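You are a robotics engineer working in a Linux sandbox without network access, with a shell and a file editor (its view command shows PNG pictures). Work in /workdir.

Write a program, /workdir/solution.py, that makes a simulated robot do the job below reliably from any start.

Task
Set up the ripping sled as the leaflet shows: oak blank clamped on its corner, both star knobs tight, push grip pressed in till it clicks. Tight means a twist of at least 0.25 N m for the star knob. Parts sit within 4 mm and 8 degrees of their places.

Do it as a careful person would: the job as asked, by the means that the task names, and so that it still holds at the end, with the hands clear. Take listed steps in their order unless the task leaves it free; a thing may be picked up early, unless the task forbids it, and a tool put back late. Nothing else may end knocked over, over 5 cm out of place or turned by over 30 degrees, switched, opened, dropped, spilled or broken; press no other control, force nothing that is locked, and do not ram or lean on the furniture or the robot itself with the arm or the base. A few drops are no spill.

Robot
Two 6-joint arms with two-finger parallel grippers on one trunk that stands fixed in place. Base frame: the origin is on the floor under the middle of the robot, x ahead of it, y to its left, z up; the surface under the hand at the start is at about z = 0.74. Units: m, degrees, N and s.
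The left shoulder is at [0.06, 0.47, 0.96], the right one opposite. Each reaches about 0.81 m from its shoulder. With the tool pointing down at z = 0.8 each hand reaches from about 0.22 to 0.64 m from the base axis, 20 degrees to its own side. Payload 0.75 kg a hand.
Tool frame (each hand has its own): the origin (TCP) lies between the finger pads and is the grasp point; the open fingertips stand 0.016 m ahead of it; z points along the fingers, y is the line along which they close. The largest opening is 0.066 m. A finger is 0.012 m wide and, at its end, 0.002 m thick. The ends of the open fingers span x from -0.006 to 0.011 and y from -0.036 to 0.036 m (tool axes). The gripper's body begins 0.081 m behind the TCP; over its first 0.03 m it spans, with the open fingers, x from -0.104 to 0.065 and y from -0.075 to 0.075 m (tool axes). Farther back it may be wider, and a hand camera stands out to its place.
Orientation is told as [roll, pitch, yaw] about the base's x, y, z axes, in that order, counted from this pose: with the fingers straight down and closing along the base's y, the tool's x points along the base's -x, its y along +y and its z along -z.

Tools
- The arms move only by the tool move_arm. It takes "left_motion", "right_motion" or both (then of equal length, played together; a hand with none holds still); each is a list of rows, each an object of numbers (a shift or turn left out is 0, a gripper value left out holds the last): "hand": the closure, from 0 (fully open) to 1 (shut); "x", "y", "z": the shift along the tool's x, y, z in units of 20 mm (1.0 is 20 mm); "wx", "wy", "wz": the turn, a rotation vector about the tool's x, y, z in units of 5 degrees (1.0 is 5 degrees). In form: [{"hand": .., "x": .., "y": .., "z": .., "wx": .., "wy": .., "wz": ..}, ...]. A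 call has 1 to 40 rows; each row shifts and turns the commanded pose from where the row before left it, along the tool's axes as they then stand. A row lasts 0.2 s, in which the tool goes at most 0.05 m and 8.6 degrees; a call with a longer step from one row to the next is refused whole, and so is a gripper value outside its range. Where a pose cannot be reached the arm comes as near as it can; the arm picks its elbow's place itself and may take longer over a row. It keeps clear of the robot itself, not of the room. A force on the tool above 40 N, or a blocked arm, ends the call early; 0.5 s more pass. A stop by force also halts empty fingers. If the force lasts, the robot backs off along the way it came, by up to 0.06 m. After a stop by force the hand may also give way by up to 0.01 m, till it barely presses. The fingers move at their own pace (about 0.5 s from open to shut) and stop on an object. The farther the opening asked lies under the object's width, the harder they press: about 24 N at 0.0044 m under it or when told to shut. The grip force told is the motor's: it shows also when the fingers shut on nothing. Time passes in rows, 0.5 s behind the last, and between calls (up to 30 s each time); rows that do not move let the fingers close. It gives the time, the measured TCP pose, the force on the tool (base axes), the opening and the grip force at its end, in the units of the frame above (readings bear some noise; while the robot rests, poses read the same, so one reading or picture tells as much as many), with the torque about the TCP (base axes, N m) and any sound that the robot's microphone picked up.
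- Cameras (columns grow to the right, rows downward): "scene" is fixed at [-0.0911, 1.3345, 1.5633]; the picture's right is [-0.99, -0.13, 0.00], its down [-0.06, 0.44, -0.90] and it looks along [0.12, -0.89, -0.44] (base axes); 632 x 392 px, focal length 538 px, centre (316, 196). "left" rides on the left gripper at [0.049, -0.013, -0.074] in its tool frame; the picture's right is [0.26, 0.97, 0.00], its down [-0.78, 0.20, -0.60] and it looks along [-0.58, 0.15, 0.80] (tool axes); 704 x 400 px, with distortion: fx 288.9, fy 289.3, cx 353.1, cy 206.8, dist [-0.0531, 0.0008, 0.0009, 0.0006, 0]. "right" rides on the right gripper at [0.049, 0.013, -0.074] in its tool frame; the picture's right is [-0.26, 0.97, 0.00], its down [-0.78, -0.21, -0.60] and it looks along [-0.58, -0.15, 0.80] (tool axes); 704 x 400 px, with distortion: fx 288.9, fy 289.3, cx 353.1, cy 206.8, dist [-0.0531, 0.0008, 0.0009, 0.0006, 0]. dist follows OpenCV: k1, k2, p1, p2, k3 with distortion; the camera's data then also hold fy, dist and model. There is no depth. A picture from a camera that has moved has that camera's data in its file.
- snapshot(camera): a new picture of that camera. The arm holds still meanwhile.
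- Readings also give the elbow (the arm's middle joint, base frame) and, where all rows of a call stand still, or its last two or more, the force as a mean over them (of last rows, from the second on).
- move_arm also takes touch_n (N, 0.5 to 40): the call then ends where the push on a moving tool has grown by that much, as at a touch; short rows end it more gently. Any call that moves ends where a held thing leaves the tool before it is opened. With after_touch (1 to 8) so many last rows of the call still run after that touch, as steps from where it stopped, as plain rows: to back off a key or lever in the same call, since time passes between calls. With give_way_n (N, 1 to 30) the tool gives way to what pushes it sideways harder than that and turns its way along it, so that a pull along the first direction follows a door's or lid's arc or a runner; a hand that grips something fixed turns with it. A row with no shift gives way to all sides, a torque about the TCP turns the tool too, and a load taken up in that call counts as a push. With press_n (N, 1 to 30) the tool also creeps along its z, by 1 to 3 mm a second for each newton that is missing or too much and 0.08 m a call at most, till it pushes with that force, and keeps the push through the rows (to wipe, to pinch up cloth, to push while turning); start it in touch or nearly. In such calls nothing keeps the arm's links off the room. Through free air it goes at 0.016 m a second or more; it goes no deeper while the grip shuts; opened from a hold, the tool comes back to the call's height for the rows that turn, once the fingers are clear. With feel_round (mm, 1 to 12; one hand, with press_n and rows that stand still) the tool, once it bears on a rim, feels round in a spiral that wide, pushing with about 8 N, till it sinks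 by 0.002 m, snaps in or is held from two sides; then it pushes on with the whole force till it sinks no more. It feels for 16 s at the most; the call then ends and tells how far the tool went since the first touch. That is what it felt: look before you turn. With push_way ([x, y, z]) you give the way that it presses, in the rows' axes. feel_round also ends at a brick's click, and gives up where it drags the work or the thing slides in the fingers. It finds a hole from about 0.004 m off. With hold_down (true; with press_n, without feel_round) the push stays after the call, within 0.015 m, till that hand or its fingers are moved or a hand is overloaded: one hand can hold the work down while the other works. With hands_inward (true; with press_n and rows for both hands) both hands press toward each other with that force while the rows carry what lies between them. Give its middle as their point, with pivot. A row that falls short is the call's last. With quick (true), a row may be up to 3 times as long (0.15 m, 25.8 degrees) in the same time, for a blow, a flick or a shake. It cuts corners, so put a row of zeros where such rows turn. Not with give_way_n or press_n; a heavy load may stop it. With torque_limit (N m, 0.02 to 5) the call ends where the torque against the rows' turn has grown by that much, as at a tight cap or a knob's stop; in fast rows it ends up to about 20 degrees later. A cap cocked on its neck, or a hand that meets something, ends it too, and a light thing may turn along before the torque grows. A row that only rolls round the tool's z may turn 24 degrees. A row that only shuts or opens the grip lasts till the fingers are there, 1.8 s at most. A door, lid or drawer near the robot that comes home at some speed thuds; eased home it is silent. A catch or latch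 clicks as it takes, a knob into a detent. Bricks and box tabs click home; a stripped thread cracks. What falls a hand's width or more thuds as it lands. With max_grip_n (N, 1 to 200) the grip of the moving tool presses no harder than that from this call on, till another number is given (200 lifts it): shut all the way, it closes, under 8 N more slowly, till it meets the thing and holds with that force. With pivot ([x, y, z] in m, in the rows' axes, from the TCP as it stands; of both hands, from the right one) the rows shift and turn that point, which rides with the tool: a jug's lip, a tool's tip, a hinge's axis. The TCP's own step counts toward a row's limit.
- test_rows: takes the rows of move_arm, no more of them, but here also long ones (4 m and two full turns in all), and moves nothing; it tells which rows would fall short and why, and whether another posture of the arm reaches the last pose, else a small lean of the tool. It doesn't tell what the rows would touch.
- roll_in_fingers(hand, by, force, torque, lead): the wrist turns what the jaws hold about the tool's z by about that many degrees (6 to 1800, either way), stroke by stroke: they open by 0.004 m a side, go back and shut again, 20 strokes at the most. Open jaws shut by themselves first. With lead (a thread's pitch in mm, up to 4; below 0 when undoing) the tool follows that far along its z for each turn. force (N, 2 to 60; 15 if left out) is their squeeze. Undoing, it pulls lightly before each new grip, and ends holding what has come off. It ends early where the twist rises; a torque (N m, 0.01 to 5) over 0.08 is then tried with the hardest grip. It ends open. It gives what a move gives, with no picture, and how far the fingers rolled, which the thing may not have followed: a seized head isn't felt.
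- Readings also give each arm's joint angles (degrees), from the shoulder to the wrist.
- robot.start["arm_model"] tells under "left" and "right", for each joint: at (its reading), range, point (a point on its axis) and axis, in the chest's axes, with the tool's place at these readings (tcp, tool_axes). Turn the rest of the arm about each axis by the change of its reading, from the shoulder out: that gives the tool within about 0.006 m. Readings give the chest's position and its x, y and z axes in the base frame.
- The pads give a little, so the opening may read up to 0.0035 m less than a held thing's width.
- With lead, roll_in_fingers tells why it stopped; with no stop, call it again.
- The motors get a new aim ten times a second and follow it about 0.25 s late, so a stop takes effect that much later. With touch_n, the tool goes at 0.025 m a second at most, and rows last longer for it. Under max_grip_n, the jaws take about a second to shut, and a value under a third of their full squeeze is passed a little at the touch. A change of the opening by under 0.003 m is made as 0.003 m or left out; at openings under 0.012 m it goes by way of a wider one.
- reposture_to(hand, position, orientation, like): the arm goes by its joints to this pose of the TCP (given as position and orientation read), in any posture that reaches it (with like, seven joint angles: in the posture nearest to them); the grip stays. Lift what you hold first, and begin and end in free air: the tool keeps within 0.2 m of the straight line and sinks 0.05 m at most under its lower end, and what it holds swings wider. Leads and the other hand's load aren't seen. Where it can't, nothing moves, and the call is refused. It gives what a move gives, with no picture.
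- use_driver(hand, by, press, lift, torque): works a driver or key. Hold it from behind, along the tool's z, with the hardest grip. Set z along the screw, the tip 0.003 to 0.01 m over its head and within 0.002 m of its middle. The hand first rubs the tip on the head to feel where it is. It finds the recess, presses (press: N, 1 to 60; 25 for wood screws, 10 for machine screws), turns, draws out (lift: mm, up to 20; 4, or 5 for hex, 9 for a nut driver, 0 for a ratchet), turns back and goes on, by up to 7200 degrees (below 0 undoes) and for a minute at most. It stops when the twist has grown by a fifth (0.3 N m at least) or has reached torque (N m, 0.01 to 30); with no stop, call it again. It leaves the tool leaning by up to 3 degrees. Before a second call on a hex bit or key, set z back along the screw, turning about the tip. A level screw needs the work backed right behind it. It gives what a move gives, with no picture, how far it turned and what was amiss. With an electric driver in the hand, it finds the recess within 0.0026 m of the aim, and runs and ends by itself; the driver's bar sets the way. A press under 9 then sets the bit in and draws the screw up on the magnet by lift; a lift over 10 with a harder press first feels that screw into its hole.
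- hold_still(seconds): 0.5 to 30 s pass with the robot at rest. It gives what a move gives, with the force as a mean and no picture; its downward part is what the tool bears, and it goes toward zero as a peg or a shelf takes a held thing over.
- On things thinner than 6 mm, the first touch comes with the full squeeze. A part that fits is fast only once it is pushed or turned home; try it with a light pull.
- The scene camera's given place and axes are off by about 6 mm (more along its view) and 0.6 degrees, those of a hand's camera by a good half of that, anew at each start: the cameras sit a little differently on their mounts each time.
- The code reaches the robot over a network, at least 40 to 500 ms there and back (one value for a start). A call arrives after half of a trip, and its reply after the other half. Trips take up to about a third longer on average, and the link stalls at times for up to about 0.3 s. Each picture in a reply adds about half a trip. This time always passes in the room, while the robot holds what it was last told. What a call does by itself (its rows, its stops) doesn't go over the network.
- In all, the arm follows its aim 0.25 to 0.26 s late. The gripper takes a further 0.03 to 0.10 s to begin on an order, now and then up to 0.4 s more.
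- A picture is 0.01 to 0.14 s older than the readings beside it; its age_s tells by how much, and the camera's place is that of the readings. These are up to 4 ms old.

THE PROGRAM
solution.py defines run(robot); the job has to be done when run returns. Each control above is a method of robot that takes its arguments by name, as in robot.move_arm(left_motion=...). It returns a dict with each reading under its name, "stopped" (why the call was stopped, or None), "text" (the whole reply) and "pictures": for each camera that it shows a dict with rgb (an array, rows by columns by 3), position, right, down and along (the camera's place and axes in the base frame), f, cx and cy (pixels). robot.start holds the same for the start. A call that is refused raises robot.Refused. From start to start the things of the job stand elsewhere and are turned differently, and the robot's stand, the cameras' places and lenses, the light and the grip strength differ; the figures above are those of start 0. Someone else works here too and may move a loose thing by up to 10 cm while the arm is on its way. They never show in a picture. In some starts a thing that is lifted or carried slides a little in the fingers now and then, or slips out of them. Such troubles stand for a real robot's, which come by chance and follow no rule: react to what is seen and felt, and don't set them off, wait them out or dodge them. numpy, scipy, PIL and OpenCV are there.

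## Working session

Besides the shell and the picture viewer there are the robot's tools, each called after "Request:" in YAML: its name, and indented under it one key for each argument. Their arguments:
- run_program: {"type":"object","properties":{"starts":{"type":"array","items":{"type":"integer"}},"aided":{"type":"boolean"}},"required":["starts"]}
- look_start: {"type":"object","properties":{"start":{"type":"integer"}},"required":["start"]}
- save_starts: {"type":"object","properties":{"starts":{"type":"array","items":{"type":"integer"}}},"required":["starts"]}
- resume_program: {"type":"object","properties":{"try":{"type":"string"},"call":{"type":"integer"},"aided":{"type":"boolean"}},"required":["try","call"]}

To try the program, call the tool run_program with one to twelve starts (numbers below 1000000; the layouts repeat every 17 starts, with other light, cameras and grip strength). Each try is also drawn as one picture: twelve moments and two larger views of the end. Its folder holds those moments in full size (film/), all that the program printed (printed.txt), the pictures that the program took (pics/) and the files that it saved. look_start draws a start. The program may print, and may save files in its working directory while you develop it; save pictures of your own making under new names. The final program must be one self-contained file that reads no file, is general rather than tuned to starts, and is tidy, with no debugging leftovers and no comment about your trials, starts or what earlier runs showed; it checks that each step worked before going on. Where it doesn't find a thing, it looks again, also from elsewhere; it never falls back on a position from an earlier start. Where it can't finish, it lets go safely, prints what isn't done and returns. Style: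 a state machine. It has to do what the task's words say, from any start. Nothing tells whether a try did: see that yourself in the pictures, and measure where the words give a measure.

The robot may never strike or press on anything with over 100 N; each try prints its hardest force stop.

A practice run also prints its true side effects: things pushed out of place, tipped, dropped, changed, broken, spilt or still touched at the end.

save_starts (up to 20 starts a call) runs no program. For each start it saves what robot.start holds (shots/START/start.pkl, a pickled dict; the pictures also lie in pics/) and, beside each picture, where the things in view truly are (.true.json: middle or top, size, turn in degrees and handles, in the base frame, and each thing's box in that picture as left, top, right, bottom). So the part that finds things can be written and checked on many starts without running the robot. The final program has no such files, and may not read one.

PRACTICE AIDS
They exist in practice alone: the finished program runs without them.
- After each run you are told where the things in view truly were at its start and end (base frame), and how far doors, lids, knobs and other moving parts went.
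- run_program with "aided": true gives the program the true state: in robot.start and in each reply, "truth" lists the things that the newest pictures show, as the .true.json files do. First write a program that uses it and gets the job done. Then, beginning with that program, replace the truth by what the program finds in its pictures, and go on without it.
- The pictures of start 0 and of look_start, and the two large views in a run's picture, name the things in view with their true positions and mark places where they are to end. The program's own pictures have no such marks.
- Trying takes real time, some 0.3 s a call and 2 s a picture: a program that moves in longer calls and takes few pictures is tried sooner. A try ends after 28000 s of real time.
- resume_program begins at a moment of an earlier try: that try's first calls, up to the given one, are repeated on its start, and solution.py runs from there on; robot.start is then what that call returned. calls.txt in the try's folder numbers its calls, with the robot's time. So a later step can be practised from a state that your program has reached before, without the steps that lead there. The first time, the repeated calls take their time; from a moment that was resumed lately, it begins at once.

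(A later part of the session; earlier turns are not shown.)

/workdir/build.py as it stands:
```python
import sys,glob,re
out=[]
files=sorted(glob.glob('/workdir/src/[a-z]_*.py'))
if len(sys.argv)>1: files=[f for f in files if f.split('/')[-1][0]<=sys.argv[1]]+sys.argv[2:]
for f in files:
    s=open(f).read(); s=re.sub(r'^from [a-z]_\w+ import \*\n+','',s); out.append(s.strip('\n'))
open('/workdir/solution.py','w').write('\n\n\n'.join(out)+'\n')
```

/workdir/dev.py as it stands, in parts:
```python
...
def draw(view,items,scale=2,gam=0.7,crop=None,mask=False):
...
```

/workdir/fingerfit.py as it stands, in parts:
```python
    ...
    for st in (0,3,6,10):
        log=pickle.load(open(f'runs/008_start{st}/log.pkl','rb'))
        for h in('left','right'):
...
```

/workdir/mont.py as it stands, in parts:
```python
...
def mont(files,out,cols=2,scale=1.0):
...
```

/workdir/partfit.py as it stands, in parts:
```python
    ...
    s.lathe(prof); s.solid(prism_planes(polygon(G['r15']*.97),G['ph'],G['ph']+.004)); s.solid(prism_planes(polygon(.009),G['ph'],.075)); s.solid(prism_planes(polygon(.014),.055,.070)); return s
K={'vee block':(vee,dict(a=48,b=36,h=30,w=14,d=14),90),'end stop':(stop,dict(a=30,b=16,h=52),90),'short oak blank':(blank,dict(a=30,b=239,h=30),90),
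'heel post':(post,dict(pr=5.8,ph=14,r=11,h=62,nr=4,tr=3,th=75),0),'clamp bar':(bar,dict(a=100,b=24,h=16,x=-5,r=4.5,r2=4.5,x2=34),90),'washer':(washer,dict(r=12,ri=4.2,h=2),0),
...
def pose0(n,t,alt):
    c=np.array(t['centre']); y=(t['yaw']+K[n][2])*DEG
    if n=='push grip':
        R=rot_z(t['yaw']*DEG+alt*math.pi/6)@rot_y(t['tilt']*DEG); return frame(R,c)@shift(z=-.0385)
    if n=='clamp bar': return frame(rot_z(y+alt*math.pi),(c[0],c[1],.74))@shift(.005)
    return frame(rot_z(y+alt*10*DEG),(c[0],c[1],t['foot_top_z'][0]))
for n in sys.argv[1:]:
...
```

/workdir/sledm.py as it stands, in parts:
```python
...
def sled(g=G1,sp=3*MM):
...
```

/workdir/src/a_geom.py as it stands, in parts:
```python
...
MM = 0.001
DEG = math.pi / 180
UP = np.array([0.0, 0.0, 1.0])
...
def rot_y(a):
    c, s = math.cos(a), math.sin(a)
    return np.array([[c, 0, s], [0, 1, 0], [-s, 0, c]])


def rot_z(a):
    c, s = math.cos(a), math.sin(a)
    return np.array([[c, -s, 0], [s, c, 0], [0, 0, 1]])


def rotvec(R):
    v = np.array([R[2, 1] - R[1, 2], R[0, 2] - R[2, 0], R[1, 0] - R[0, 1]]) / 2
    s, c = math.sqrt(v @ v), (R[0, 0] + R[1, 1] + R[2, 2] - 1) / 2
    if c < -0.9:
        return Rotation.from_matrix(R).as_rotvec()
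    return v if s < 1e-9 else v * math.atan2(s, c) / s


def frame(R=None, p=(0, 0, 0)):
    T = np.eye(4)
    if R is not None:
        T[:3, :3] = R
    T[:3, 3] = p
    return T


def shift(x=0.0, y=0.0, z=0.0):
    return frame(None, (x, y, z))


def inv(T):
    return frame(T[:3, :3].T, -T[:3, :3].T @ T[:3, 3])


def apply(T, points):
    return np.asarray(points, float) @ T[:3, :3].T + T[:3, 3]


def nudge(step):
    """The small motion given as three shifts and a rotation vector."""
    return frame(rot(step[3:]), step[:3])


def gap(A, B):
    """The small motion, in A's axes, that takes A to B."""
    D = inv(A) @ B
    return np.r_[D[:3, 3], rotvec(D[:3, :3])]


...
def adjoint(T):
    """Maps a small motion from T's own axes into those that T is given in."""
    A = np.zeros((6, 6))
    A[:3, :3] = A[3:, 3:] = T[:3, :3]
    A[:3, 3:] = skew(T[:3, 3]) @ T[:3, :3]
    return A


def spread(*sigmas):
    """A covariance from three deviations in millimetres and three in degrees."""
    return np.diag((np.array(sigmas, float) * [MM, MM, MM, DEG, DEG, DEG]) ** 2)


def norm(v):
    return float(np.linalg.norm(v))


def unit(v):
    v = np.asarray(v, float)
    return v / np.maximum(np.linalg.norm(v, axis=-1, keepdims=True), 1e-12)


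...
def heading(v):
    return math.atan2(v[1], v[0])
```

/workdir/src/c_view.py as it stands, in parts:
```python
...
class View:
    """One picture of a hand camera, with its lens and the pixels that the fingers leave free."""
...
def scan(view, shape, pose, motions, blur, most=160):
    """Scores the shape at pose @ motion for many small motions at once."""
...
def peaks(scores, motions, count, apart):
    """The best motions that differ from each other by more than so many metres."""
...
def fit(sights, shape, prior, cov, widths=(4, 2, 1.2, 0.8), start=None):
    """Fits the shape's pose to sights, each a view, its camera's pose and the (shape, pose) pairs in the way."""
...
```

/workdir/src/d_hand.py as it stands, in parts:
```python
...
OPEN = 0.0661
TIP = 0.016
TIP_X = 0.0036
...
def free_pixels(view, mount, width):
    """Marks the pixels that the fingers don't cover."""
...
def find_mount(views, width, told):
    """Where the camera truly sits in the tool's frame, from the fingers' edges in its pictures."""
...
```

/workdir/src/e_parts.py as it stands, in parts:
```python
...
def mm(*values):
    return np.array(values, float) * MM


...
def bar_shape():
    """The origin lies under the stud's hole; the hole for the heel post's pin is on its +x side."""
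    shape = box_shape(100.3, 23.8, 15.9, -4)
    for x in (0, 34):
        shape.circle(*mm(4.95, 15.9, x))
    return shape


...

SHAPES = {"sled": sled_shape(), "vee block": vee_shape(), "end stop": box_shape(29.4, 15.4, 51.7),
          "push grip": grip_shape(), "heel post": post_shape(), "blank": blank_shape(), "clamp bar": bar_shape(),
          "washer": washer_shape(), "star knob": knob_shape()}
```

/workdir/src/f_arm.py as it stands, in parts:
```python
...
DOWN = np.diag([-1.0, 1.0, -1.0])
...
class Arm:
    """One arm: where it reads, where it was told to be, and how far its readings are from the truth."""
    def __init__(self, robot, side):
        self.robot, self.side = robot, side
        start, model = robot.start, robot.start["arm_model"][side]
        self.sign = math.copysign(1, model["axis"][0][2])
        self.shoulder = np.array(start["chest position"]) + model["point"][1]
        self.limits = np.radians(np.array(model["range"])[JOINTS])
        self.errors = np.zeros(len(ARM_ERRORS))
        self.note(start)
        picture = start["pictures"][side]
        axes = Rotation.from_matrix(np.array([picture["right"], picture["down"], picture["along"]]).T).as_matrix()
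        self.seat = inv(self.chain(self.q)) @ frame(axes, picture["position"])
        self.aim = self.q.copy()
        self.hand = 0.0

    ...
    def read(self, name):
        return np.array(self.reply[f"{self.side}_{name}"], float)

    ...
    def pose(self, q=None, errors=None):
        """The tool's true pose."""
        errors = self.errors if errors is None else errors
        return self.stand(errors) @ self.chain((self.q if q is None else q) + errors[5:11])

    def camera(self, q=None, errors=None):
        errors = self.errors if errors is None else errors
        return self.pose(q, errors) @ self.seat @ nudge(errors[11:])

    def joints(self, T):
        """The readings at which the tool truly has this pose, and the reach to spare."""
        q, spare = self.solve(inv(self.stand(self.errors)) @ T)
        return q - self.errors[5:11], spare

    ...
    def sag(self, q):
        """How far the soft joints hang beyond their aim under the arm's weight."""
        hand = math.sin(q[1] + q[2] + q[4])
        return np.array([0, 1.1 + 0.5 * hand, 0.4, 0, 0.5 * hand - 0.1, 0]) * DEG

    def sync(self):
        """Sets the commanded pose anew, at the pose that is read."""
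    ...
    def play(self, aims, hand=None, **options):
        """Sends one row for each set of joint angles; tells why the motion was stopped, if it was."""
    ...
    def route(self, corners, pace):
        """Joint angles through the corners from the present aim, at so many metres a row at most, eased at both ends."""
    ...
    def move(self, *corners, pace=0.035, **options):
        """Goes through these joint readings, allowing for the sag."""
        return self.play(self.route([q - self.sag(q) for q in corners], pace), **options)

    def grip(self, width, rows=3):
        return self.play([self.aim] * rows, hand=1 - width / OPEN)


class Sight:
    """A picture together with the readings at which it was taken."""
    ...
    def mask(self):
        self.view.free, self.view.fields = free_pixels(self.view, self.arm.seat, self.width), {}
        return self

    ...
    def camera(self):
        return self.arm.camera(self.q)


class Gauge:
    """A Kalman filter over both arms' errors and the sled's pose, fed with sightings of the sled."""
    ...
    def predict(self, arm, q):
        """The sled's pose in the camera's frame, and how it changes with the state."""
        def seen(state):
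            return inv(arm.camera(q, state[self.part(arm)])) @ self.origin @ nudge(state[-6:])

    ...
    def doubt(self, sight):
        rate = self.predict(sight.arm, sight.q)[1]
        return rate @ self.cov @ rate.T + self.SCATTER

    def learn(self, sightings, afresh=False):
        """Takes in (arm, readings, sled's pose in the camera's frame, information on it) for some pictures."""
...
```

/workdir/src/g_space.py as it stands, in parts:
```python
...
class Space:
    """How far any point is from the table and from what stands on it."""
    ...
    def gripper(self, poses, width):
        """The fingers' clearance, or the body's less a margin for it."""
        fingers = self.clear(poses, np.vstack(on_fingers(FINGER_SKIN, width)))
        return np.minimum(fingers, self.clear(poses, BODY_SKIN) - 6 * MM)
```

```bash
cd /workdir && cat > src/h_plan.py <<'E'
from g_space import *


# ---------------------------------------------------------------- grasps and plans

PAD = np.array([TIP_X, 0, TIP - 4 * MM])
TILTS = (0, 8, 16, 24, 31, 38, 44, 50, -12, -24, -34)


def grasp(point, heading_deg, tilt_deg):
    """The tool's pose with its pads at a point; a positive tilt lowers the camera's side."""
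    R = rot_z(heading_deg * DEG) @ rot_y(-tilt_deg * DEG) @ DOWN
    return frame(R, mm(*point) - R @ PAD)


class Kind:
    """How one kind of part is gripped: rows of (pad point, heading, tilt, width, demerit)."""

    def __init__(self, grasps, alike, fits=None):
        self.poses = np.array([grasp(*row[:3]) for row in grasps])
        self.widths = mm(*[row[3] for row in grasps])
        self.demerits = np.array([row[4] for row in grasps], float)
        self.alike, self.fits = (np.array([frame(rot_z(2 * math.pi * k / n)) for k in range(n)])
                                 for n in (alike, fits or alike))


def tilted(point, headings, width, demerit=0.0, tilts=TILTS):
    return [(point, a, t, width, demerit + (t / 35) ** 2 + 0.3 * (t < 0)) for a in headings for t in tilts]


KINDS = {
    "vee block": Kind(tilted((0, 0, 15.5), [0], 36), 2),
    "end stop": Kind(tilted((0, 0, 36), [0], 16) + tilted((0, 0, 36), [90], 30, 0.3), 2),
    "push grip": Kind([((0, 0, 30), a, t, 18.6, ((abs(t) - 42) / 15) ** 2) for a in [0]
                       for t in (30, 36, 42, 48, 54, 60, -36, -42, -48, -54)], 2, 24),
    "heel post": Kind(tilted((0, 0, 44), [0], 22), 24),
    "blank": Kind(tilted((0, 0, 0), [0], 30, tilts=(0,)), 2),
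    "clamp bar": Kind(tilted((-8, 0, 9), [0, 180], 24), 1),
    "washer": Kind(tilted((0, 0, 1), [0], 24), 24),
    "star knob": Kind(tilted((0, 0, 17), [0], 33.5), 6, 24),
}


def strain(arm, space, poses, width, lifts):
    """How awkward each tool pose is for the arm, also when lifted by these offsets; infinite where it won't do."""
    poses = np.asarray(poses)
    flat = poses.reshape(-1, 4, 4)
    raised = np.repeat(flat[None], len(lifts) + 1, 0)
    for k, lift in enumerate(lifts):
        raised[k + 1, :, :3, 3] += lift(flat)
    q, spare = arm.joints(raised)
    spare, room = spare.min(0), arm.room(q).min(0)
    cost = np.full(len(flat), np.inf)
    ok = np.flatnonzero((spare > 4 * MM) & (room > 5 * DEG) & (np.ptp(q, axis=0).max(-1) < 1))
    if len(ok):
        width = np.broadcast_to(width, poses.shape[:-2]).reshape(-1)[ok]
        clear = np.empty(len(ok))
        for value in np.unique(width):
            same = ok[width == value]
            steps = [flat[same] + (raised[1, same] - flat[same]) * share for share in (0, 0.3, 0.7)]
            clear[width == value] = space.gripper(np.array(steps), value).min(0)
        cost[ok] = (np.maximum(1 - spare[ok] / 0.022, 0) ** 2 * 4 + np.maximum(1 - room[ok] / (25 * DEG), 0) ** 2 * 3
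                    + np.where(clear > 1.4 * MM, np.maximum(1 - clear / (7 * MM), 0) ** 2 * 5, np.inf))
    return cost.reshape(poses.shape[:-2])


def backward(distance):
    return lambda poses: -distance * poses[:, :3, 2]


def upward(distance):
    return lambda poses: distance * UP
E
cat > xlib.py <<'E'
import pickle
np.set_printoptions(precision=2,suppress=True,linewidth=200)
U6=np.array([MM,MM,MM,DEG,DEG,DEG])
NAMES={'short oak blank':'blank','ripping sled':'sled'}
LOOK=unit([0,-0.42,1.])
class Thing:
    def __init__(s,kind,pose): s.kind,s.shape,s.pose,s.held,s.done=kind,SHAPES[kind],pose,None,False
class Lab:
    def __init__(s,robot):
        s.robot=robot; s.arms={h:Arm(robot,h) for h in('left','right')}; s.log=[]; s.truth={}; s.things=[]; s.gauge=None
    def snap(s,arm,tag=''):
        r=s.robot.snapshot(camera=arm.side); sight=Sight(arm,r['pictures'][arm.side]).mask()
        for t in r.get('truth') or []: s.truth[t['name'],tuple(t['centre'])]=t
        s.last_truth=r.get('truth'); s.entry=dict(pic=r['pictures'][arm.side],tag=tag,h=arm.side,q=arm.q,w=arm.width,cam=sight.camera,seat=arm.seat,tool=arm.pose(),truth=r.get('truth'),items=[])
        s.log.append(s.entry); return sight
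    def save(s): pickle.dump(s.log,open('log.pkl','wb'))
    def park(s,arm): s.travel(arm,arm.joints(frame(rot_z(arm.sign*-0.3)@DOWN,(0.33,-arm.sign*0.45,1.02)))[0])
    def vantage(s,arm,point,dist,az,tilt,roll):
        c=[(a,t,r) for a in az+np.arange(-40,41,10) for t in tilt+np.arange(-10,31,10) for r in roll+np.arange(-30,31,15)]
        R=np.array([rot_z(a*DEG)@rot_y(-t*DEG)@DOWN@rot_z(r*DEG) for a,t,r in c]); T=np.tile(np.eye(4),(len(R),1,1)); T[:,:3,:3]=R
        T[:,:3,3]=point-R@(arm.seat[:3,3]+dist*arm.seat[:3,:3]@LOOK)
        q,sp=arm.joints(T); cost=(((np.array(c)-[az,tilt,roll])/[20,10,20])**2).sum(1)+1e3*((sp<.01)|(arm.room(q)<10*DEG)|(T[:,2,3]<point[2]+.11))
        k=cost.argmin(); return q[k] if cost[k]<1e3 else None
    def lock(s,sight,wide):
        g=s.gauge; seen,_=g.predict(sight.arm,sight.q); W=sight.camera@seen; cov=g.doubt(sight); S=SHAPES['sled']
        others=[(t.shape,s.where(t)) for t in s.things]
        if wide:
            mot=np.array([frame(rot_z(a*DEG),mm(x,y,z)) for a in range(-12,13,3) for x in range(-42,43,6) for y in range(-42,43,6) for z in(-20,0,20)])
            sc=scan(sight.view,S,seen,mot,13)
            m=max((fit([(sight.view,sight.camera,others)],S,W,cov*4,(8,5,3,2,1.2,.8,.8),W@k) for k in peaks(sc,mot,4,8*MM)),key=lambda m:m.merit)
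        else: m=fit([(sight.view,sight.camera,others)],S,W,cov*4,(5,3,2,1.2,.8,.8))
        return m,(sight.arm,sight.q,inv(sight.camera)@m.pose,m.info)
    def where(s,t): return t.held[0].pose()@t.held[1] if t.held else t.pose
    def survey(s,sides=('left','right')):
        for a in s.arms.values(): a.sync()
        for a in s.arms.values(): a.move(a.joints(frame(DOWN,(0.33,-a.sign*0.42,1.04)))[0])
        for t in s.robot.start['truth']: s.truth[t['name'],tuple(t['centre'])]=t
        c=[t['centre'] for t in s.truth.values() if t['name']=='ripping sled'][0]
        s.gauge=Gauge(s.arms.values(),shift(c[0],c[1],.761)); seen=[]
        s.space=Space(.74,np.zeros(Space.X.shape,np.float32),[(SHAPES['sled'],s.gauge.sled)])
        for a in s.arms.values():
            if a.side not in sides: continue
            P=s.gauge.sled[:3,3]; az=math.degrees(heading(P-a.shoulder)); sights=[]
            for d,da,t,r in((.33,0,0,-a.sign*-45),(.3,0,0,0),(.24,30,15,-60),(.24,-30,15,60),(.22,0,35,0),(.27,0,10,a.sign*-100)):
                q=s.vantage(a,P,d,az+da,t,r)
                if q is None: print('no vantage',d,da,t,r); continue
                a.move(q); sights.append(s.snap(a,'sled'))
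            a.seat,sc=find_mount([k.view for k in sights[:3]],a.width,a.seat); out=[]
            for k in sights:
                m,z=s.lock(k.mask(),len(out)<3); out.append(m.score)
                if m.score>.68: seen.append(z); s.gauge.learn(seen,True)
            print(a.side,round(sc,2),np.array(out),a.errors[5:11]/DEG)
            s.park(a)
        for t in s.truth.values():
            k=NAMES.get(t['name'],t['name']); c=np.array(t['centre']); y=(t['yaw']+90)*DEG
            if k not in KINDS or any(norm(o.c-c)<.005 for o in s.things): continue
            P=frame(rot_z(y),(c[0],c[1],t['foot_top_z'][0] if k=='washer' else .74))
            if k=='blank': P=frame(rot_z(y),c)
            if k=='push grip': P=frame(rot_z(y)@rot_y(t['tilt']*DEG),c)@shift(z=-.0385)
            s.things.append(Thing(k,s.gauge.sled@inv(s.gauge.origin)@P)); s.things[-1].c=c
    def remap(s,without=None):
        s.space=Space(s.gauge.sled[2,3]-.021,np.zeros(Space.X.shape,np.float32),[(SHAPES['sled'],s.gauge.sled)]+[(t.shape,t.pose) for t in s.things if t is not without and not t.held])
    def travel(s,arm,q,**kw):
        for lift in np.arange(0,40,4)*DEG:
            corners=[q] if lift==0 else [arm.q-[0,lift,0,0,0,0],q-[0,lift,0,0,0,0],q]
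            pts=[arm.q]+corners; path=np.linspace(pts[-3] if lift else pts[0],pts[-2] if lift else pts[1],40)
            if arm.pose(path)[:,2,3].min()>0.90 or (lift==0 and np.abs(q-arm.q).max()<.1): break
        return arm.move(*corners,**kw)
    def line(s,arm,T,pace=.012,**kw):
        "straight, keeping the present lag"
        A=arm.pose(); g=gap(A,T); n=max(1,int(norm(g[:3])/.015)+1)
        qs=[arm.joints(A@nudge(g*k/n))[0] for k in range(1,n+1)]
        return arm.play(arm.route([q+arm.aim-arm.q for q in qs],pace),**kw)
    def settle(s,arm,T,point,tol=(.7,.7,1.5),tries=8,verbose=False):
        for i in range(tries+1):
            A=arm.pose(); f=lambda A:np.r_[apply(A,point),rotvec(A[:3,:3]@T[:3,:3].T)]
            e=f(T)-f(A)
            if verbose: print('   ',e/U6,(arm.q-arm.aim)/DEG)
            if (norm(e[:2])<tol[0]*MM and abs(e[2])<tol[2]*MM and norm(e[3:])<1.5*DEG) or i==tries: break
            J=np.array([(f(arm.pose(arm.q+1e-4*d))-f(A))/1e-4 for d in np.eye(6)]).T
            w=1/(np.array([.3,.3,.3*tol[2]/tol[0],.8,.8,.5])*U6); damp=1/(np.array([.25,.1 if abs(e[2])<5*MM else 1,.4,1.5,1.5,2])*DEG)
            dq=np.linalg.lstsq(np.vstack([J*w[:,None],np.diag(damp)]),np.r_[e*w,np.zeros(6)],rcond=None)[0]
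            arm.play([arm.aim+dq/2,arm.aim+dq])
        return e/U6,i
    def refine(s,arm,t,tag='look',cov=spread(3,3,.7,.2,.2,4)):
        k=s.snap(arm,tag); others=[(o.shape,s.where(o)) for o in s.things if o is not t]+[(SHAPES['sled'],s.gauge.sled)]
        starts=[t.pose]
        if t.kind=='clamp bar' and not hasattr(t,'ok'): starts=[t.pose@shift(.004),t.pose@frame(rot_z(math.pi))@shift(.004)]
        if t.kind=='star knob' and not hasattr(t,'ok'): starts=[t.pose@frame(rot_z(a*DEG)) for a in range(0,60,10)]
        if t.kind=='push grip':
            cov=spread(2,3,3,4,3,.01)
            if not hasattr(t,'ok'): starts=[shift(*t.c)@frame(rot_z(a*DEG))@shift(*-t.c)@t.pose for a in range(0,360,15)]
        m=max((fit([(k.view,k.camera,others)],t.shape,P,cov,(6,4,2,1.2,.8)) for P in starts),key=lambda m:m.merit)
        print('  refine',t.kind,round(m.score,2),m.count,gap(t.pose,m.pose)/U6); t.pose=m.pose; t.ok=1; s.entry['items']=[(t.kind,m.pose)]
    def in_hand(s,arm,t,tag='hand',sled=False):
        k=s.snap(arm,tag); A=arm.pose()
        ad=adjoint(inv(t.held[1])@shift(*PAD)); cov=ad@spread(1.5,.7,1.5,2,5,2)@ad.T
        m=fit([(k.view,k.camera,[(SHAPES['sled'],s.gauge.sled)]+[(o.shape,o.pose) for o in s.things if o is not t])],t.shape,A@t.held[1],cov,(6,4,2,1.2,.8,.8))
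        sd=np.sqrt(np.diag(np.linalg.inv(m.info+np.linalg.inv(cov))))/U6
        print('  in hand',round(m.score,2),m.count,gap(A@t.held[1],m.pose)/U6,'sd',sd); t.held=(arm,inv(A)@m.pose); s.entry['items']=[(t.kind,m.pose)]
        if sled:
            m,z=s.lock(k,False); print('  sled',round(m.score,2),m.count,gap(s.gauge.sled,m.pose)/U6); s.entry['items'].append(('sled',m.pose))
            if m.score>.6: s.gauge.learn([z]); return arm.camera()@z[2]
            return s.gauge.sled
    def plan(s,t,goal,sides=('left','right'),rise=.05):
        K=KINDS[t.kind]; s.remap(t); best=[]
        for h in sides:
            a=s.arms[h]
            pick=strain(a,s.space,t.pose@K.alike[None]@K.poses[:,None],np.minimum(K.widths+.02,OPEN)[:,None],[backward(.06),upward(.06)])
            put=strain(a,s.space,goal@K.fits[None]@K.poses[:,None],K.widths[:,None]+.006,[upward(rise)])
            c=pick.min(1)+put.min(1)+K.demerits; f=c.argmin(); best.append((c[f],h,f,pick[f].argmin(),put[f].argmin()))
        c,h,f,i,j=min(best); print(t.kind,'plan',h,round(c,2),'family',f,'tilt',round(math.degrees(math.acos(-K.poses[f][2,2]))))
        return (s.arms[h],K.alike[i]@K.poses[f],K.widths[f],K.fits[j]@inv(K.alike[i])) if c<1e9 else None
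    def pick(s,arm,t,G,w,lift=.05):
        s.travel(arm,arm.joints(t.pose@G@shift(z=-.06))[0],hand=1-min(w+.02,OPEN)/OPEN)
        s.refine(arm,t)
        s.line(arm,t.pose@G@shift(z=-.02)); s.refine(arm,t)
        s.line(arm,t.pose@G@shift(z=-.004),.006); print('  settle',*s.settle(arm,t.pose@G,PAD,(1,1,1.2)))
        t.held=(arm,inv(arm.pose())@t.pose); t.held[1][1,3]-=apply(t.held[1],apply(G,PAD))[1]
        arm.grip(0,4); print('  grip',arm.width,arm.read('grip_force'),'tool moved',gap(t.pose@inv(t.held[1]),arm.pose())/U6)
        s.line(arm,shift(z=lift)@arm.pose(),.02); s.in_hand(arm,t)
    def say(s,arm,t,goal,tag=''):
        print('  ',tag,gap(goal,s.where(t))/U6,'F',arm.read('wrist_force'),'w',arm.width,arm.reply['stopped'])
    def over(s,arm,t,seat,h):
        "bring the held part h above its seat (given in the sled frame)"
        s.travel(arm,arm.joints(shift(z=h+.025)@s.gauge.sled@seat@inv(t.held[1]))[0]); s.in_hand(arm,t,'over',True)
        s.line(arm,shift(z=h+.005)@s.gauge.sled@seat@inv(t.held[1]),.006)
        goal=s.in_hand(arm,t,'near',True)@seat
        print('  settle',*s.settle(arm,shift(z=h)@goal@inv(t.held[1]),t.held[1][:3,3],(.6,.6,1.5)))
        return goal
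    def feel(s,arm,n=6,**kw):
        way=arm.pose()[:3,:3].T@-UP; t0=arm.reply['clock']
        arm.play([arm.aim]*kw.pop('rows',3),press_n=n,push_way=way.tolist(),**kw); arm.aim=arm.q-arm.sag(arm.q)
        print('  TEXT',round(arm.reply['clock']-t0,1),arm.reply['text'][:260].split('clock')[0].replace('\n',' '))
    def leave(s,arm,t,w,lift=.06):
        t.pose=s.where(t); t.held=None; t.done=True
        arm.grip(w+.008); s.line(arm,shift(z=lift)@arm.pose(),.015); arm.sync()
    def check(s,arm,t,seat):
        s.refine(arm,t,'check',spread(2,2,3,3,3,3)); print('  RESULT',t.kind,gap(s.gauge.sled@seat,t.pose)/U6)
SEATS={'vee block':lambda y:shift(*mm(-32,70*y,-8)),'end stop':lambda y:shift(*mm(-32,129*y,-14)),'heel post':lambda y:shift(*mm(44,70*y,-13)),'push grip':lambda y:shift(*mm(38,0,-12.8)),
 'clamp bar':lambda y:shift(*mm(10,70*y,50)),'washer':lambda y:shift(*mm(10,70*y,66)),'star knob':lambda y:shift(*mm(10,70*y,68))}
E
cat > x2.py <<'E'
def run(robot):
    L=Lab(robot)
    try:
        L.survey()
        for kind,y,depth in(('vee block',1,8),('end stop',1,14),('heel post',-1,13)):
            seat=SEATS[kind](y)
            for t in [t for t in L.things if t.kind==kind and not t.done]:
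                p=L.plan(t,L.gauge.sled@seat)
                if p: break
            if not p: continue
            arm,G,w,turn=p; seat=seat@turn
            L.pick(arm,t,G,w)
            goal=L.over(arm,t,seat,depth*MM+.003); L.say(arm,t,goal,'above')
            L.feel(arm,8,feel_round=3); L.say(arm,t,goal,'felt'); L.in_hand(arm,t,'felt',True); L.say(arm,t,goal,'felt')
            L.leave(arm,t,w); L.check(arm,t,seat); L.park(arm)
    finally: L.save()
E
python build.py h xlib.py x2.py; cat > show.py <<'E'
from dev import *
from e_parts import *
log=pickle.load(open(sys.argv[1]+'/log.pkl','rb'))
tags=sys.argv[2].split(','); ims=[]
for i,d in enumerate(log):
    if d['tag'] in tags or str(i) in tags:
        v=View(d['pic']); v.free=free_pixels(v,d['seat'],d['w'])
        im=draw(v,[(SHAPES[k],inv(d['cam'])@P) for k,P in d['items']],float(sys.argv[4]) if len(sys.argv)>4 else 1,.65,(100,0,604,300))
        cv2.putText(im,f"{i} {d['tag']}",(5,18),0,.6,(0,0,255),2); ims.append(im)
mont(ims,'v/a.png',int(sys.argv[3]) if len(sys.argv)>3 else 3)
E
```

```text
(no output)
```

Request:
run_program:
  starts: [0]
  aided: true

```text
start 0: the program ran to its end; ended at 246 s after 119 calls; force stops 8, the hardest at 54 N; side effects: sl heel0 on the floor; picture: runs/011_start0/film.png
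truly, at the start (base frame, m): vee block middle [0.354, 0.306, 0.755], turned 127.0 degrees; end stop middle [0.27, 0.108, 0.766], turned -84.0 degrees; heel post middle [0.305, -0.371, 0.777], turned 108.0 degrees; clamp bar middle [0.601, 0.106, 0.748], turned 57.0 degrees; washer middle [0.272, -0.31, 0.753], turned -90.0 degrees; vee block middle [0.407, 0.209, 0.755], turned 29.0 degrees; end stop middle [0.309, 0.393, 0.766], turned -140.0 degrees; heel post middle [0.547, -0.241, 0.777], turned -81.0 degrees; clamp bar middle [0.589, 0.21, 0.748], turned -169.0 degrees; washer middle [0.328, -0.31, 0.753], turned -90.0 degrees; short oak blank middle [0.328, -0.055, 0.755], turned -88.0 degrees; star knob middle [0.494, -0.236, 0.751], turned -93.0 degrees; star knob middle [0.608, -0.154, 0.751], turned 36.0 degrees; push grip middle [0.364, -0.303, 0.755], turned 150.0 degrees; ripping sled middle [0.442, -0.025, 0.79], turned -90.0 degrees; rubber ring middle [0.488, 0.382, 0.744], turned -90.0 degrees
truly, at the end (base frame, m): vee block middle [0.408, 0.044, 0.768], turned -91.0 degrees; end stop middle [0.409, 0.103, 0.773], turned -91.0 degrees; clamp bar middle [0.601, 0.106, 0.748], turned 57.0 degrees; vee block middle [0.407, 0.209, 0.755], turned 29.0 degrees; end stop middle [0.309, 0.393, 0.766], turned -140.0 degrees; heel post middle [0.547, -0.241, 0.777], turned -81.0 degrees; clamp bar middle [0.589, 0.21, 0.748], turned -169.0 degrees; short oak blank middle [0.328, -0.055, 0.755], turned -88.0 degrees; star knob middle [0.494, -0.236, 0.751], turned -93.0 degrees; star knob middle [0.608, -0.154, 0.751], turned 36.0 degrees; push grip middle [0.364, -0.303, 0.755], turned 150.0 degrees; rubber ring middle [0.488, 0.45, 0.744], turned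 -90.0 degrees; rubber ring middle [0.488, 0.382, 0.744], turned -90.0 degrees; rubber ring middle [0.488, 0.518, 0.744], turned -90.0 degrees; rubber ring middle [0.552, 0.45, 0.744], turned -90.0 degrees; rubber ring middle [0.552, 0.382, 0.744], turned -90.0 degrees
 0.19  0.42] 7
  grip 0.0151 23.7 tool moved [-0.4   0.78  0.13 -0.4  -0.14 -0.3 ]
  in hand 0.72 132 [-0.42 -0.27 -1.09 -1.34  0.92  0.65] sd [0.23 0.14 0.39 0.2  0.3  0.37]
  in hand 0.57 141 [-0.34 -0.15 -0.15 -0.68  0.64  1.17] sd [0.24 0.15 0.4  0.21 0.32 0.39]
  sled 0.73 150 [ 0.03  0.1   0.09 -0.09  0.   -0.02]
  in hand 0.58 137 [ 0.11  0.35 -0.14  0.6  -0.06 -0.31] sd [0.26 0.15 0.4  0.21 0.36 0.37]
  sled 0.76 112 [-0.19  0.12 -0.07 -0.06  0.04 -0.04]
  settle [-0.49 -0.29  0.87 -0.43 -0.19  0.17] 3
   above [ 0.49  0.29 16.13  0.43  0.18 -0.17] F [-0.8  0.8  0.7] w 0.0151 None
  TEXT 3.9 
   felt [ 1.06  0.67 -2.4   0.64  0.58  0.18] F [0.3 0.4 3.7] w 0.0151 stopped in row 3 (left hand): it sank and bears again, or is held from two sides; the commanded pose is now the measured one
  in hand 0.35 113 [ 2.43 -0.71 -0.28 -1.07 -2.88  1.65] sd [0.59 0.27 0.45 0.34 0.64 0.4 ]
  sled 0.62 110 [ 0.07  0.42 -0.36 -0.04 -0.01  0.01]
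   felt [ 3.53 -0.04 -2.69 -0.41 -2.31  1.82] F [0.3 0.4 3.7] w 0.0151 stopped in row 3 (left hand): it sank and bears again, or is held from two sides; the commanded pose is now the measured one
  refine end stop 0.66 125 [-3.7  -1.58  6.27 -0.44  1.15 -0.23]
  RESULT end stop [-0.44 -1.64  3.2  -0.91 -1.13  1.55]
heel post plan right 0.22 family 2 tilt 16
  refine heel post 0.12 220 [ 0.14 -2.24 -0.01 -0.05 -0.07  0.  ]
  refine heel post 0.12 223 [ 2.98 -0.13 -0.1   0.02  0.04 -0.  ]
  settle [ -1.69   5.71 -14.08   4.51   0.39   0.81] 8
  grip 0.0 17.8 tool moved [0.43 0.36 0.6  0.26 0.03 0.19]
  in hand 0.14 187 [ 2.17  8.07 -0.36  8.11 -2.62 -0.38] sd [0.28 0.28 0.57 0.3  0.29 1.92]
  in hand 0.15 189 [-2.92 -4.78  0.19 -3.94  2.44 -0.12] sd [0.2  0.34 0.49 0.35 0.24 1.92]
  sled 0.0 0 [-0. -0. -0. -0. -0. -0.]
  in hand 0.15 189 [-0.48 -0.48  0.47 -0.14  0.2  -0.14] sd [0.33 0.3  0.57 0.32 0.32 1.89]
  sled 0.72 89 [ 3.45 -1.29  1.17 -0.13 -0.26 -0.19]
  settle [-1.58  2.53  0.06 -6.12  1.8  -0.37] 8
   above [ 2.96  0.06 15.94  4.72  4.3   0.37] F [-2.8 -3.4  0.6] w 0.0 None
  TEXT 20.7 
   felt [ -3.43   8.56 -28.8    6.09   4.53  -0.19] F [-4.5 -3.6  8.5] w 0.0 None
  in hand 0.25 70 [ 0.08  2.2  -0.57  1.69  0.46  0.4 ] sd [1.42 1.58 0.75 1.2  1.1  1.89]
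  sled 0.08 139 [ 0.54  1.08  0.93 -0.04 -0.03  0.04]
   felt [ -3.37  10.81 -29.14   7.8    4.97   0.17] F [-4.5 -3.6  8.5] w 0.0 None
  refine heel post 0.11 98 [-0.33  0.71 -0.02 -1.81 -0.45  0.  ]
  RESULT heel post [ -3.02  11.53 -28.73   6.05   4.55   0.08]
```

```bash
cd /workdir && head -c 3800 runs/011_start0/printed.txt; grep -n -i stop runs/011_start0/calls.txt | cut -c1-200 | head -20; head -5 runs/011_start0/calls.txt
```

```text
left 0.95 [0.85 0.85 0.86 0.86 0.76 0.86] [ 0.02  0.01  0.12 -1.87  1.91  2.15]
right 0.19 [0.89 0.77 0.85 0.81 0.76 0.84] [ 0.86 -0.91  1.88 -3.61 -2.14 -7.04]
vee block plan left 1.48 family 0 tilt 0
  refine vee block 0.84 248 [-2.17  1.71 -0.27  0.01  0.02  0.34]
  refine vee block 0.77 248 [ 0.32 -0.29  0.01  0.01 -0.01  0.13]
  settle [ 0.41  0.11  0.04  0.68  0.1  -0.31] 2
  grip 0.0354 23.9 tool moved [-0.38  1.27  0.68  0.01 -0.2   0.11]
  in hand 0.8 198 [ 0.17 -0.13  0.52  0.2  -0.24  0.21] sd [0.11 0.18 0.15 0.4  0.19 0.21]
  in hand 0.72 198 [-0.   -0.04 -0.07 -0.21  0.02  0.05] sd [0.11 0.18 0.16 0.42 0.19 0.22]
  sled 0.81 303 [ 0.15 -0.35  0.37 -0.1  -0.09  0.06]
  in hand 0.62 189 [0.12 0.09 0.09 0.04 0.05 0.06] sd [0.14 0.19 0.17 0.44 0.22 0.23]
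  sled 0.73 237 [ 0.21  0.11 -0.14 -0.   -0.01  0.02]
  settle [-0.13  0.3   0.11 -0.44 -0.1   0.09] 3
   above [ 0.12 -0.29 10.89  0.45  0.09 -0.09] F [-3.   3.2  0.3] w 0.0354 None
  TEXT 6.1 
   felt [-0.89  0.73 -0.46 -0.94 -1.55  0.04] F [ 0.9 -1.2  4.3] w 0.0354 stopped in row 3 (left hand): it sank and bears again, or is held from two sides; the commanded pose is now the measured one
  in hand 0.7 186 [-0.55  0.   -0.05  0.19  1.57 -0.07] sd [0.13 0.24 0.17 0.52 0.21 0.24]
  sled 0.71 159 [-0.42  0.38 -0.42 -0.03 -0.06  0.05]
   felt [-1.43  0.79 -0.15 -0.75  0.03 -0.04] F [ 0.9 -1.2  4.3] w 0.0354 stopped in row 3 (left hand): it sank and bears again, or is held from two sides; the commanded pose is now the measured one
  refine vee block 0.74 217 [ 2.29 -2.1   0.6   0.78 -0.37 -0.07]
  RESULT vee block [ 1.06 -1.44  0.1   0.03 -0.34 -0.11]
end stop plan left 0.0 family 0 tilt 0
  refine end stop 0.8 183 [ 0.82 -0.12 -0.16  0.04  0.    0.04]
  refine end stop 0.73 183 [ 0.59  0.53 -0.82 -0.29  0.01 -0.02]
  settle [-0.28  0.36 -0.6   0.49  0.19  0.42] 7
  grip 0.0151 23.7 tool moved [-0.4   0.78  0.13 -0.4  -0.14 -0.3 ]
  in hand 0.72 132 [-0.42 -0.27 -1.09 -1.34  0.92  0.65] sd [0.23 0.14 0.39 0.2  0.3  0.37]
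  in hand 0.57 141 [-0.34 -0.15 -0.15 -0.68  0.64  1.17] sd [0.24 0.15 0.4  0.21 0.32 0.39]
  sled 0.73 150 [ 0.03  0.1   0.09 -0.09  0.   -0.02]
  in hand 0.58 137 [ 0.11  0.35 -0.14  0.6  -0.06 -0.31] sd [0.26 0.15 0.4  0.21 0.36 0.37]
  sled 0.76 112 [-0.19  0.12 -0.07 -0.06  0.04 -0.04]
  settle [-0.49 -0.29  0.87 -0.43 -0.19  0.17] 3
   above [ 0.49  0.29 16.13  0.43  0.18 -0.17] F [-0.8  0.8  0.7] w 0.0151 None
  TEXT 3.9 
   felt [ 1.06  0.67 -2.4   0.64  0.58  0.18] F [0.3 0.4 3.7] w 0.0151 stopped in row 3 (left hand): it sank and bears again, or is held from two sides; the commanded pose is now the measured one
  in hand 0.35 113 [ 2.43 -0.71 -0.28 -1.07 -2.88  1.65] sd [0.59 0.27 0.45 0.34 0.64 0.4 ]
  sled 0.62 110 [ 0.07  0.42 -0.36 -0.04 -0.01  0.01]
   felt [ 3.53 -0.04 -2.69 -0.41 -2.31  1.82] F [0.3 0.4 3.7] w 0.0151 stopped in row 3 (left hand): it sank and bears again, or is held from two sides; the commanded pose is now the measured one
  refine end stop 0.66 125 [-3.7  -1.58  6.27 -0.44  1.15 -0.23]
  RESULT end stop [-0.44 -1.64  3.2  -0.91 -1.13  1.55]
heel post plan right 0.22 family 2 tilt 16
  refine heel post 0.12 220 [ 0.14 -2.24 -0.01 -0.05 -0.07  0.  ]
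  refine heel post 0.12 223 [ 2.98 -0.13 -0.1   0.02  0.04 -0.  ]
  settle [ -1.69   5.71 -14.08   4.51   0.39   0.81] 8
  grip 0.0 17.8 tool moved [0.43 0.36 0.6  0.26 0.03 0.19]
  in hand 0.14 187 [ 2.17  8.07 -0.36  8.11 -2.62 -0.38] sd [0.28 0.28 0.57 0.3  0.29 1.92]
  in hand 0.15 189 [-2.92 -4.78  0.19 -3.94  2.44 -0.12] sd [0.2  0.34 0.49 0.35 0.24 1.92]
  sled 0.0 0 [-0. -0. -0. -0. -0. -0.]
  in hand 0.15 189 [-0.48 -0.48  0.47 -0.14  0.2  -0.14] sd [0.33 0.3  0.57 0.32 0.32 1.89]
  sled 0.72 89 [ 3.45 -1.29  1.17 -0.13 -0.26 -0.19]
  settle [-1.58  2.53  0.06 -6.12  1.8 1 0.8 s reposture_to
2 1.7 s reposture_to
3 4.2 s move_arm
4 7.1 s move_arm
5 11.0 s move_arm
```

View /workdir/runs/011_start0/film.png

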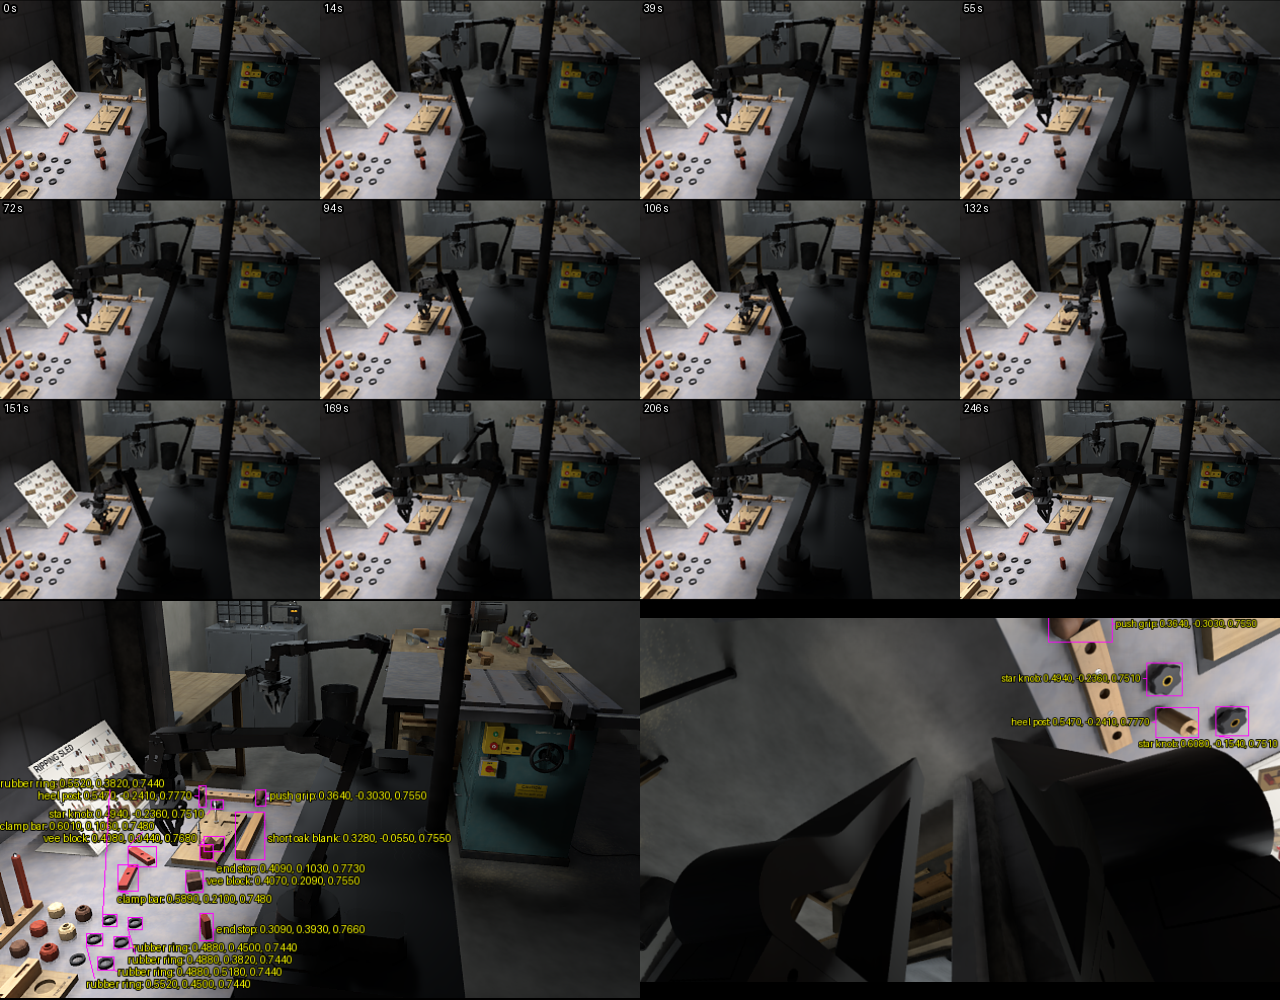

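```bash
cd /workdir && ./py show.py runs/011_start0 14,16,17,18,21,23,24,25 3 1.25
```

```text
(no output)
```

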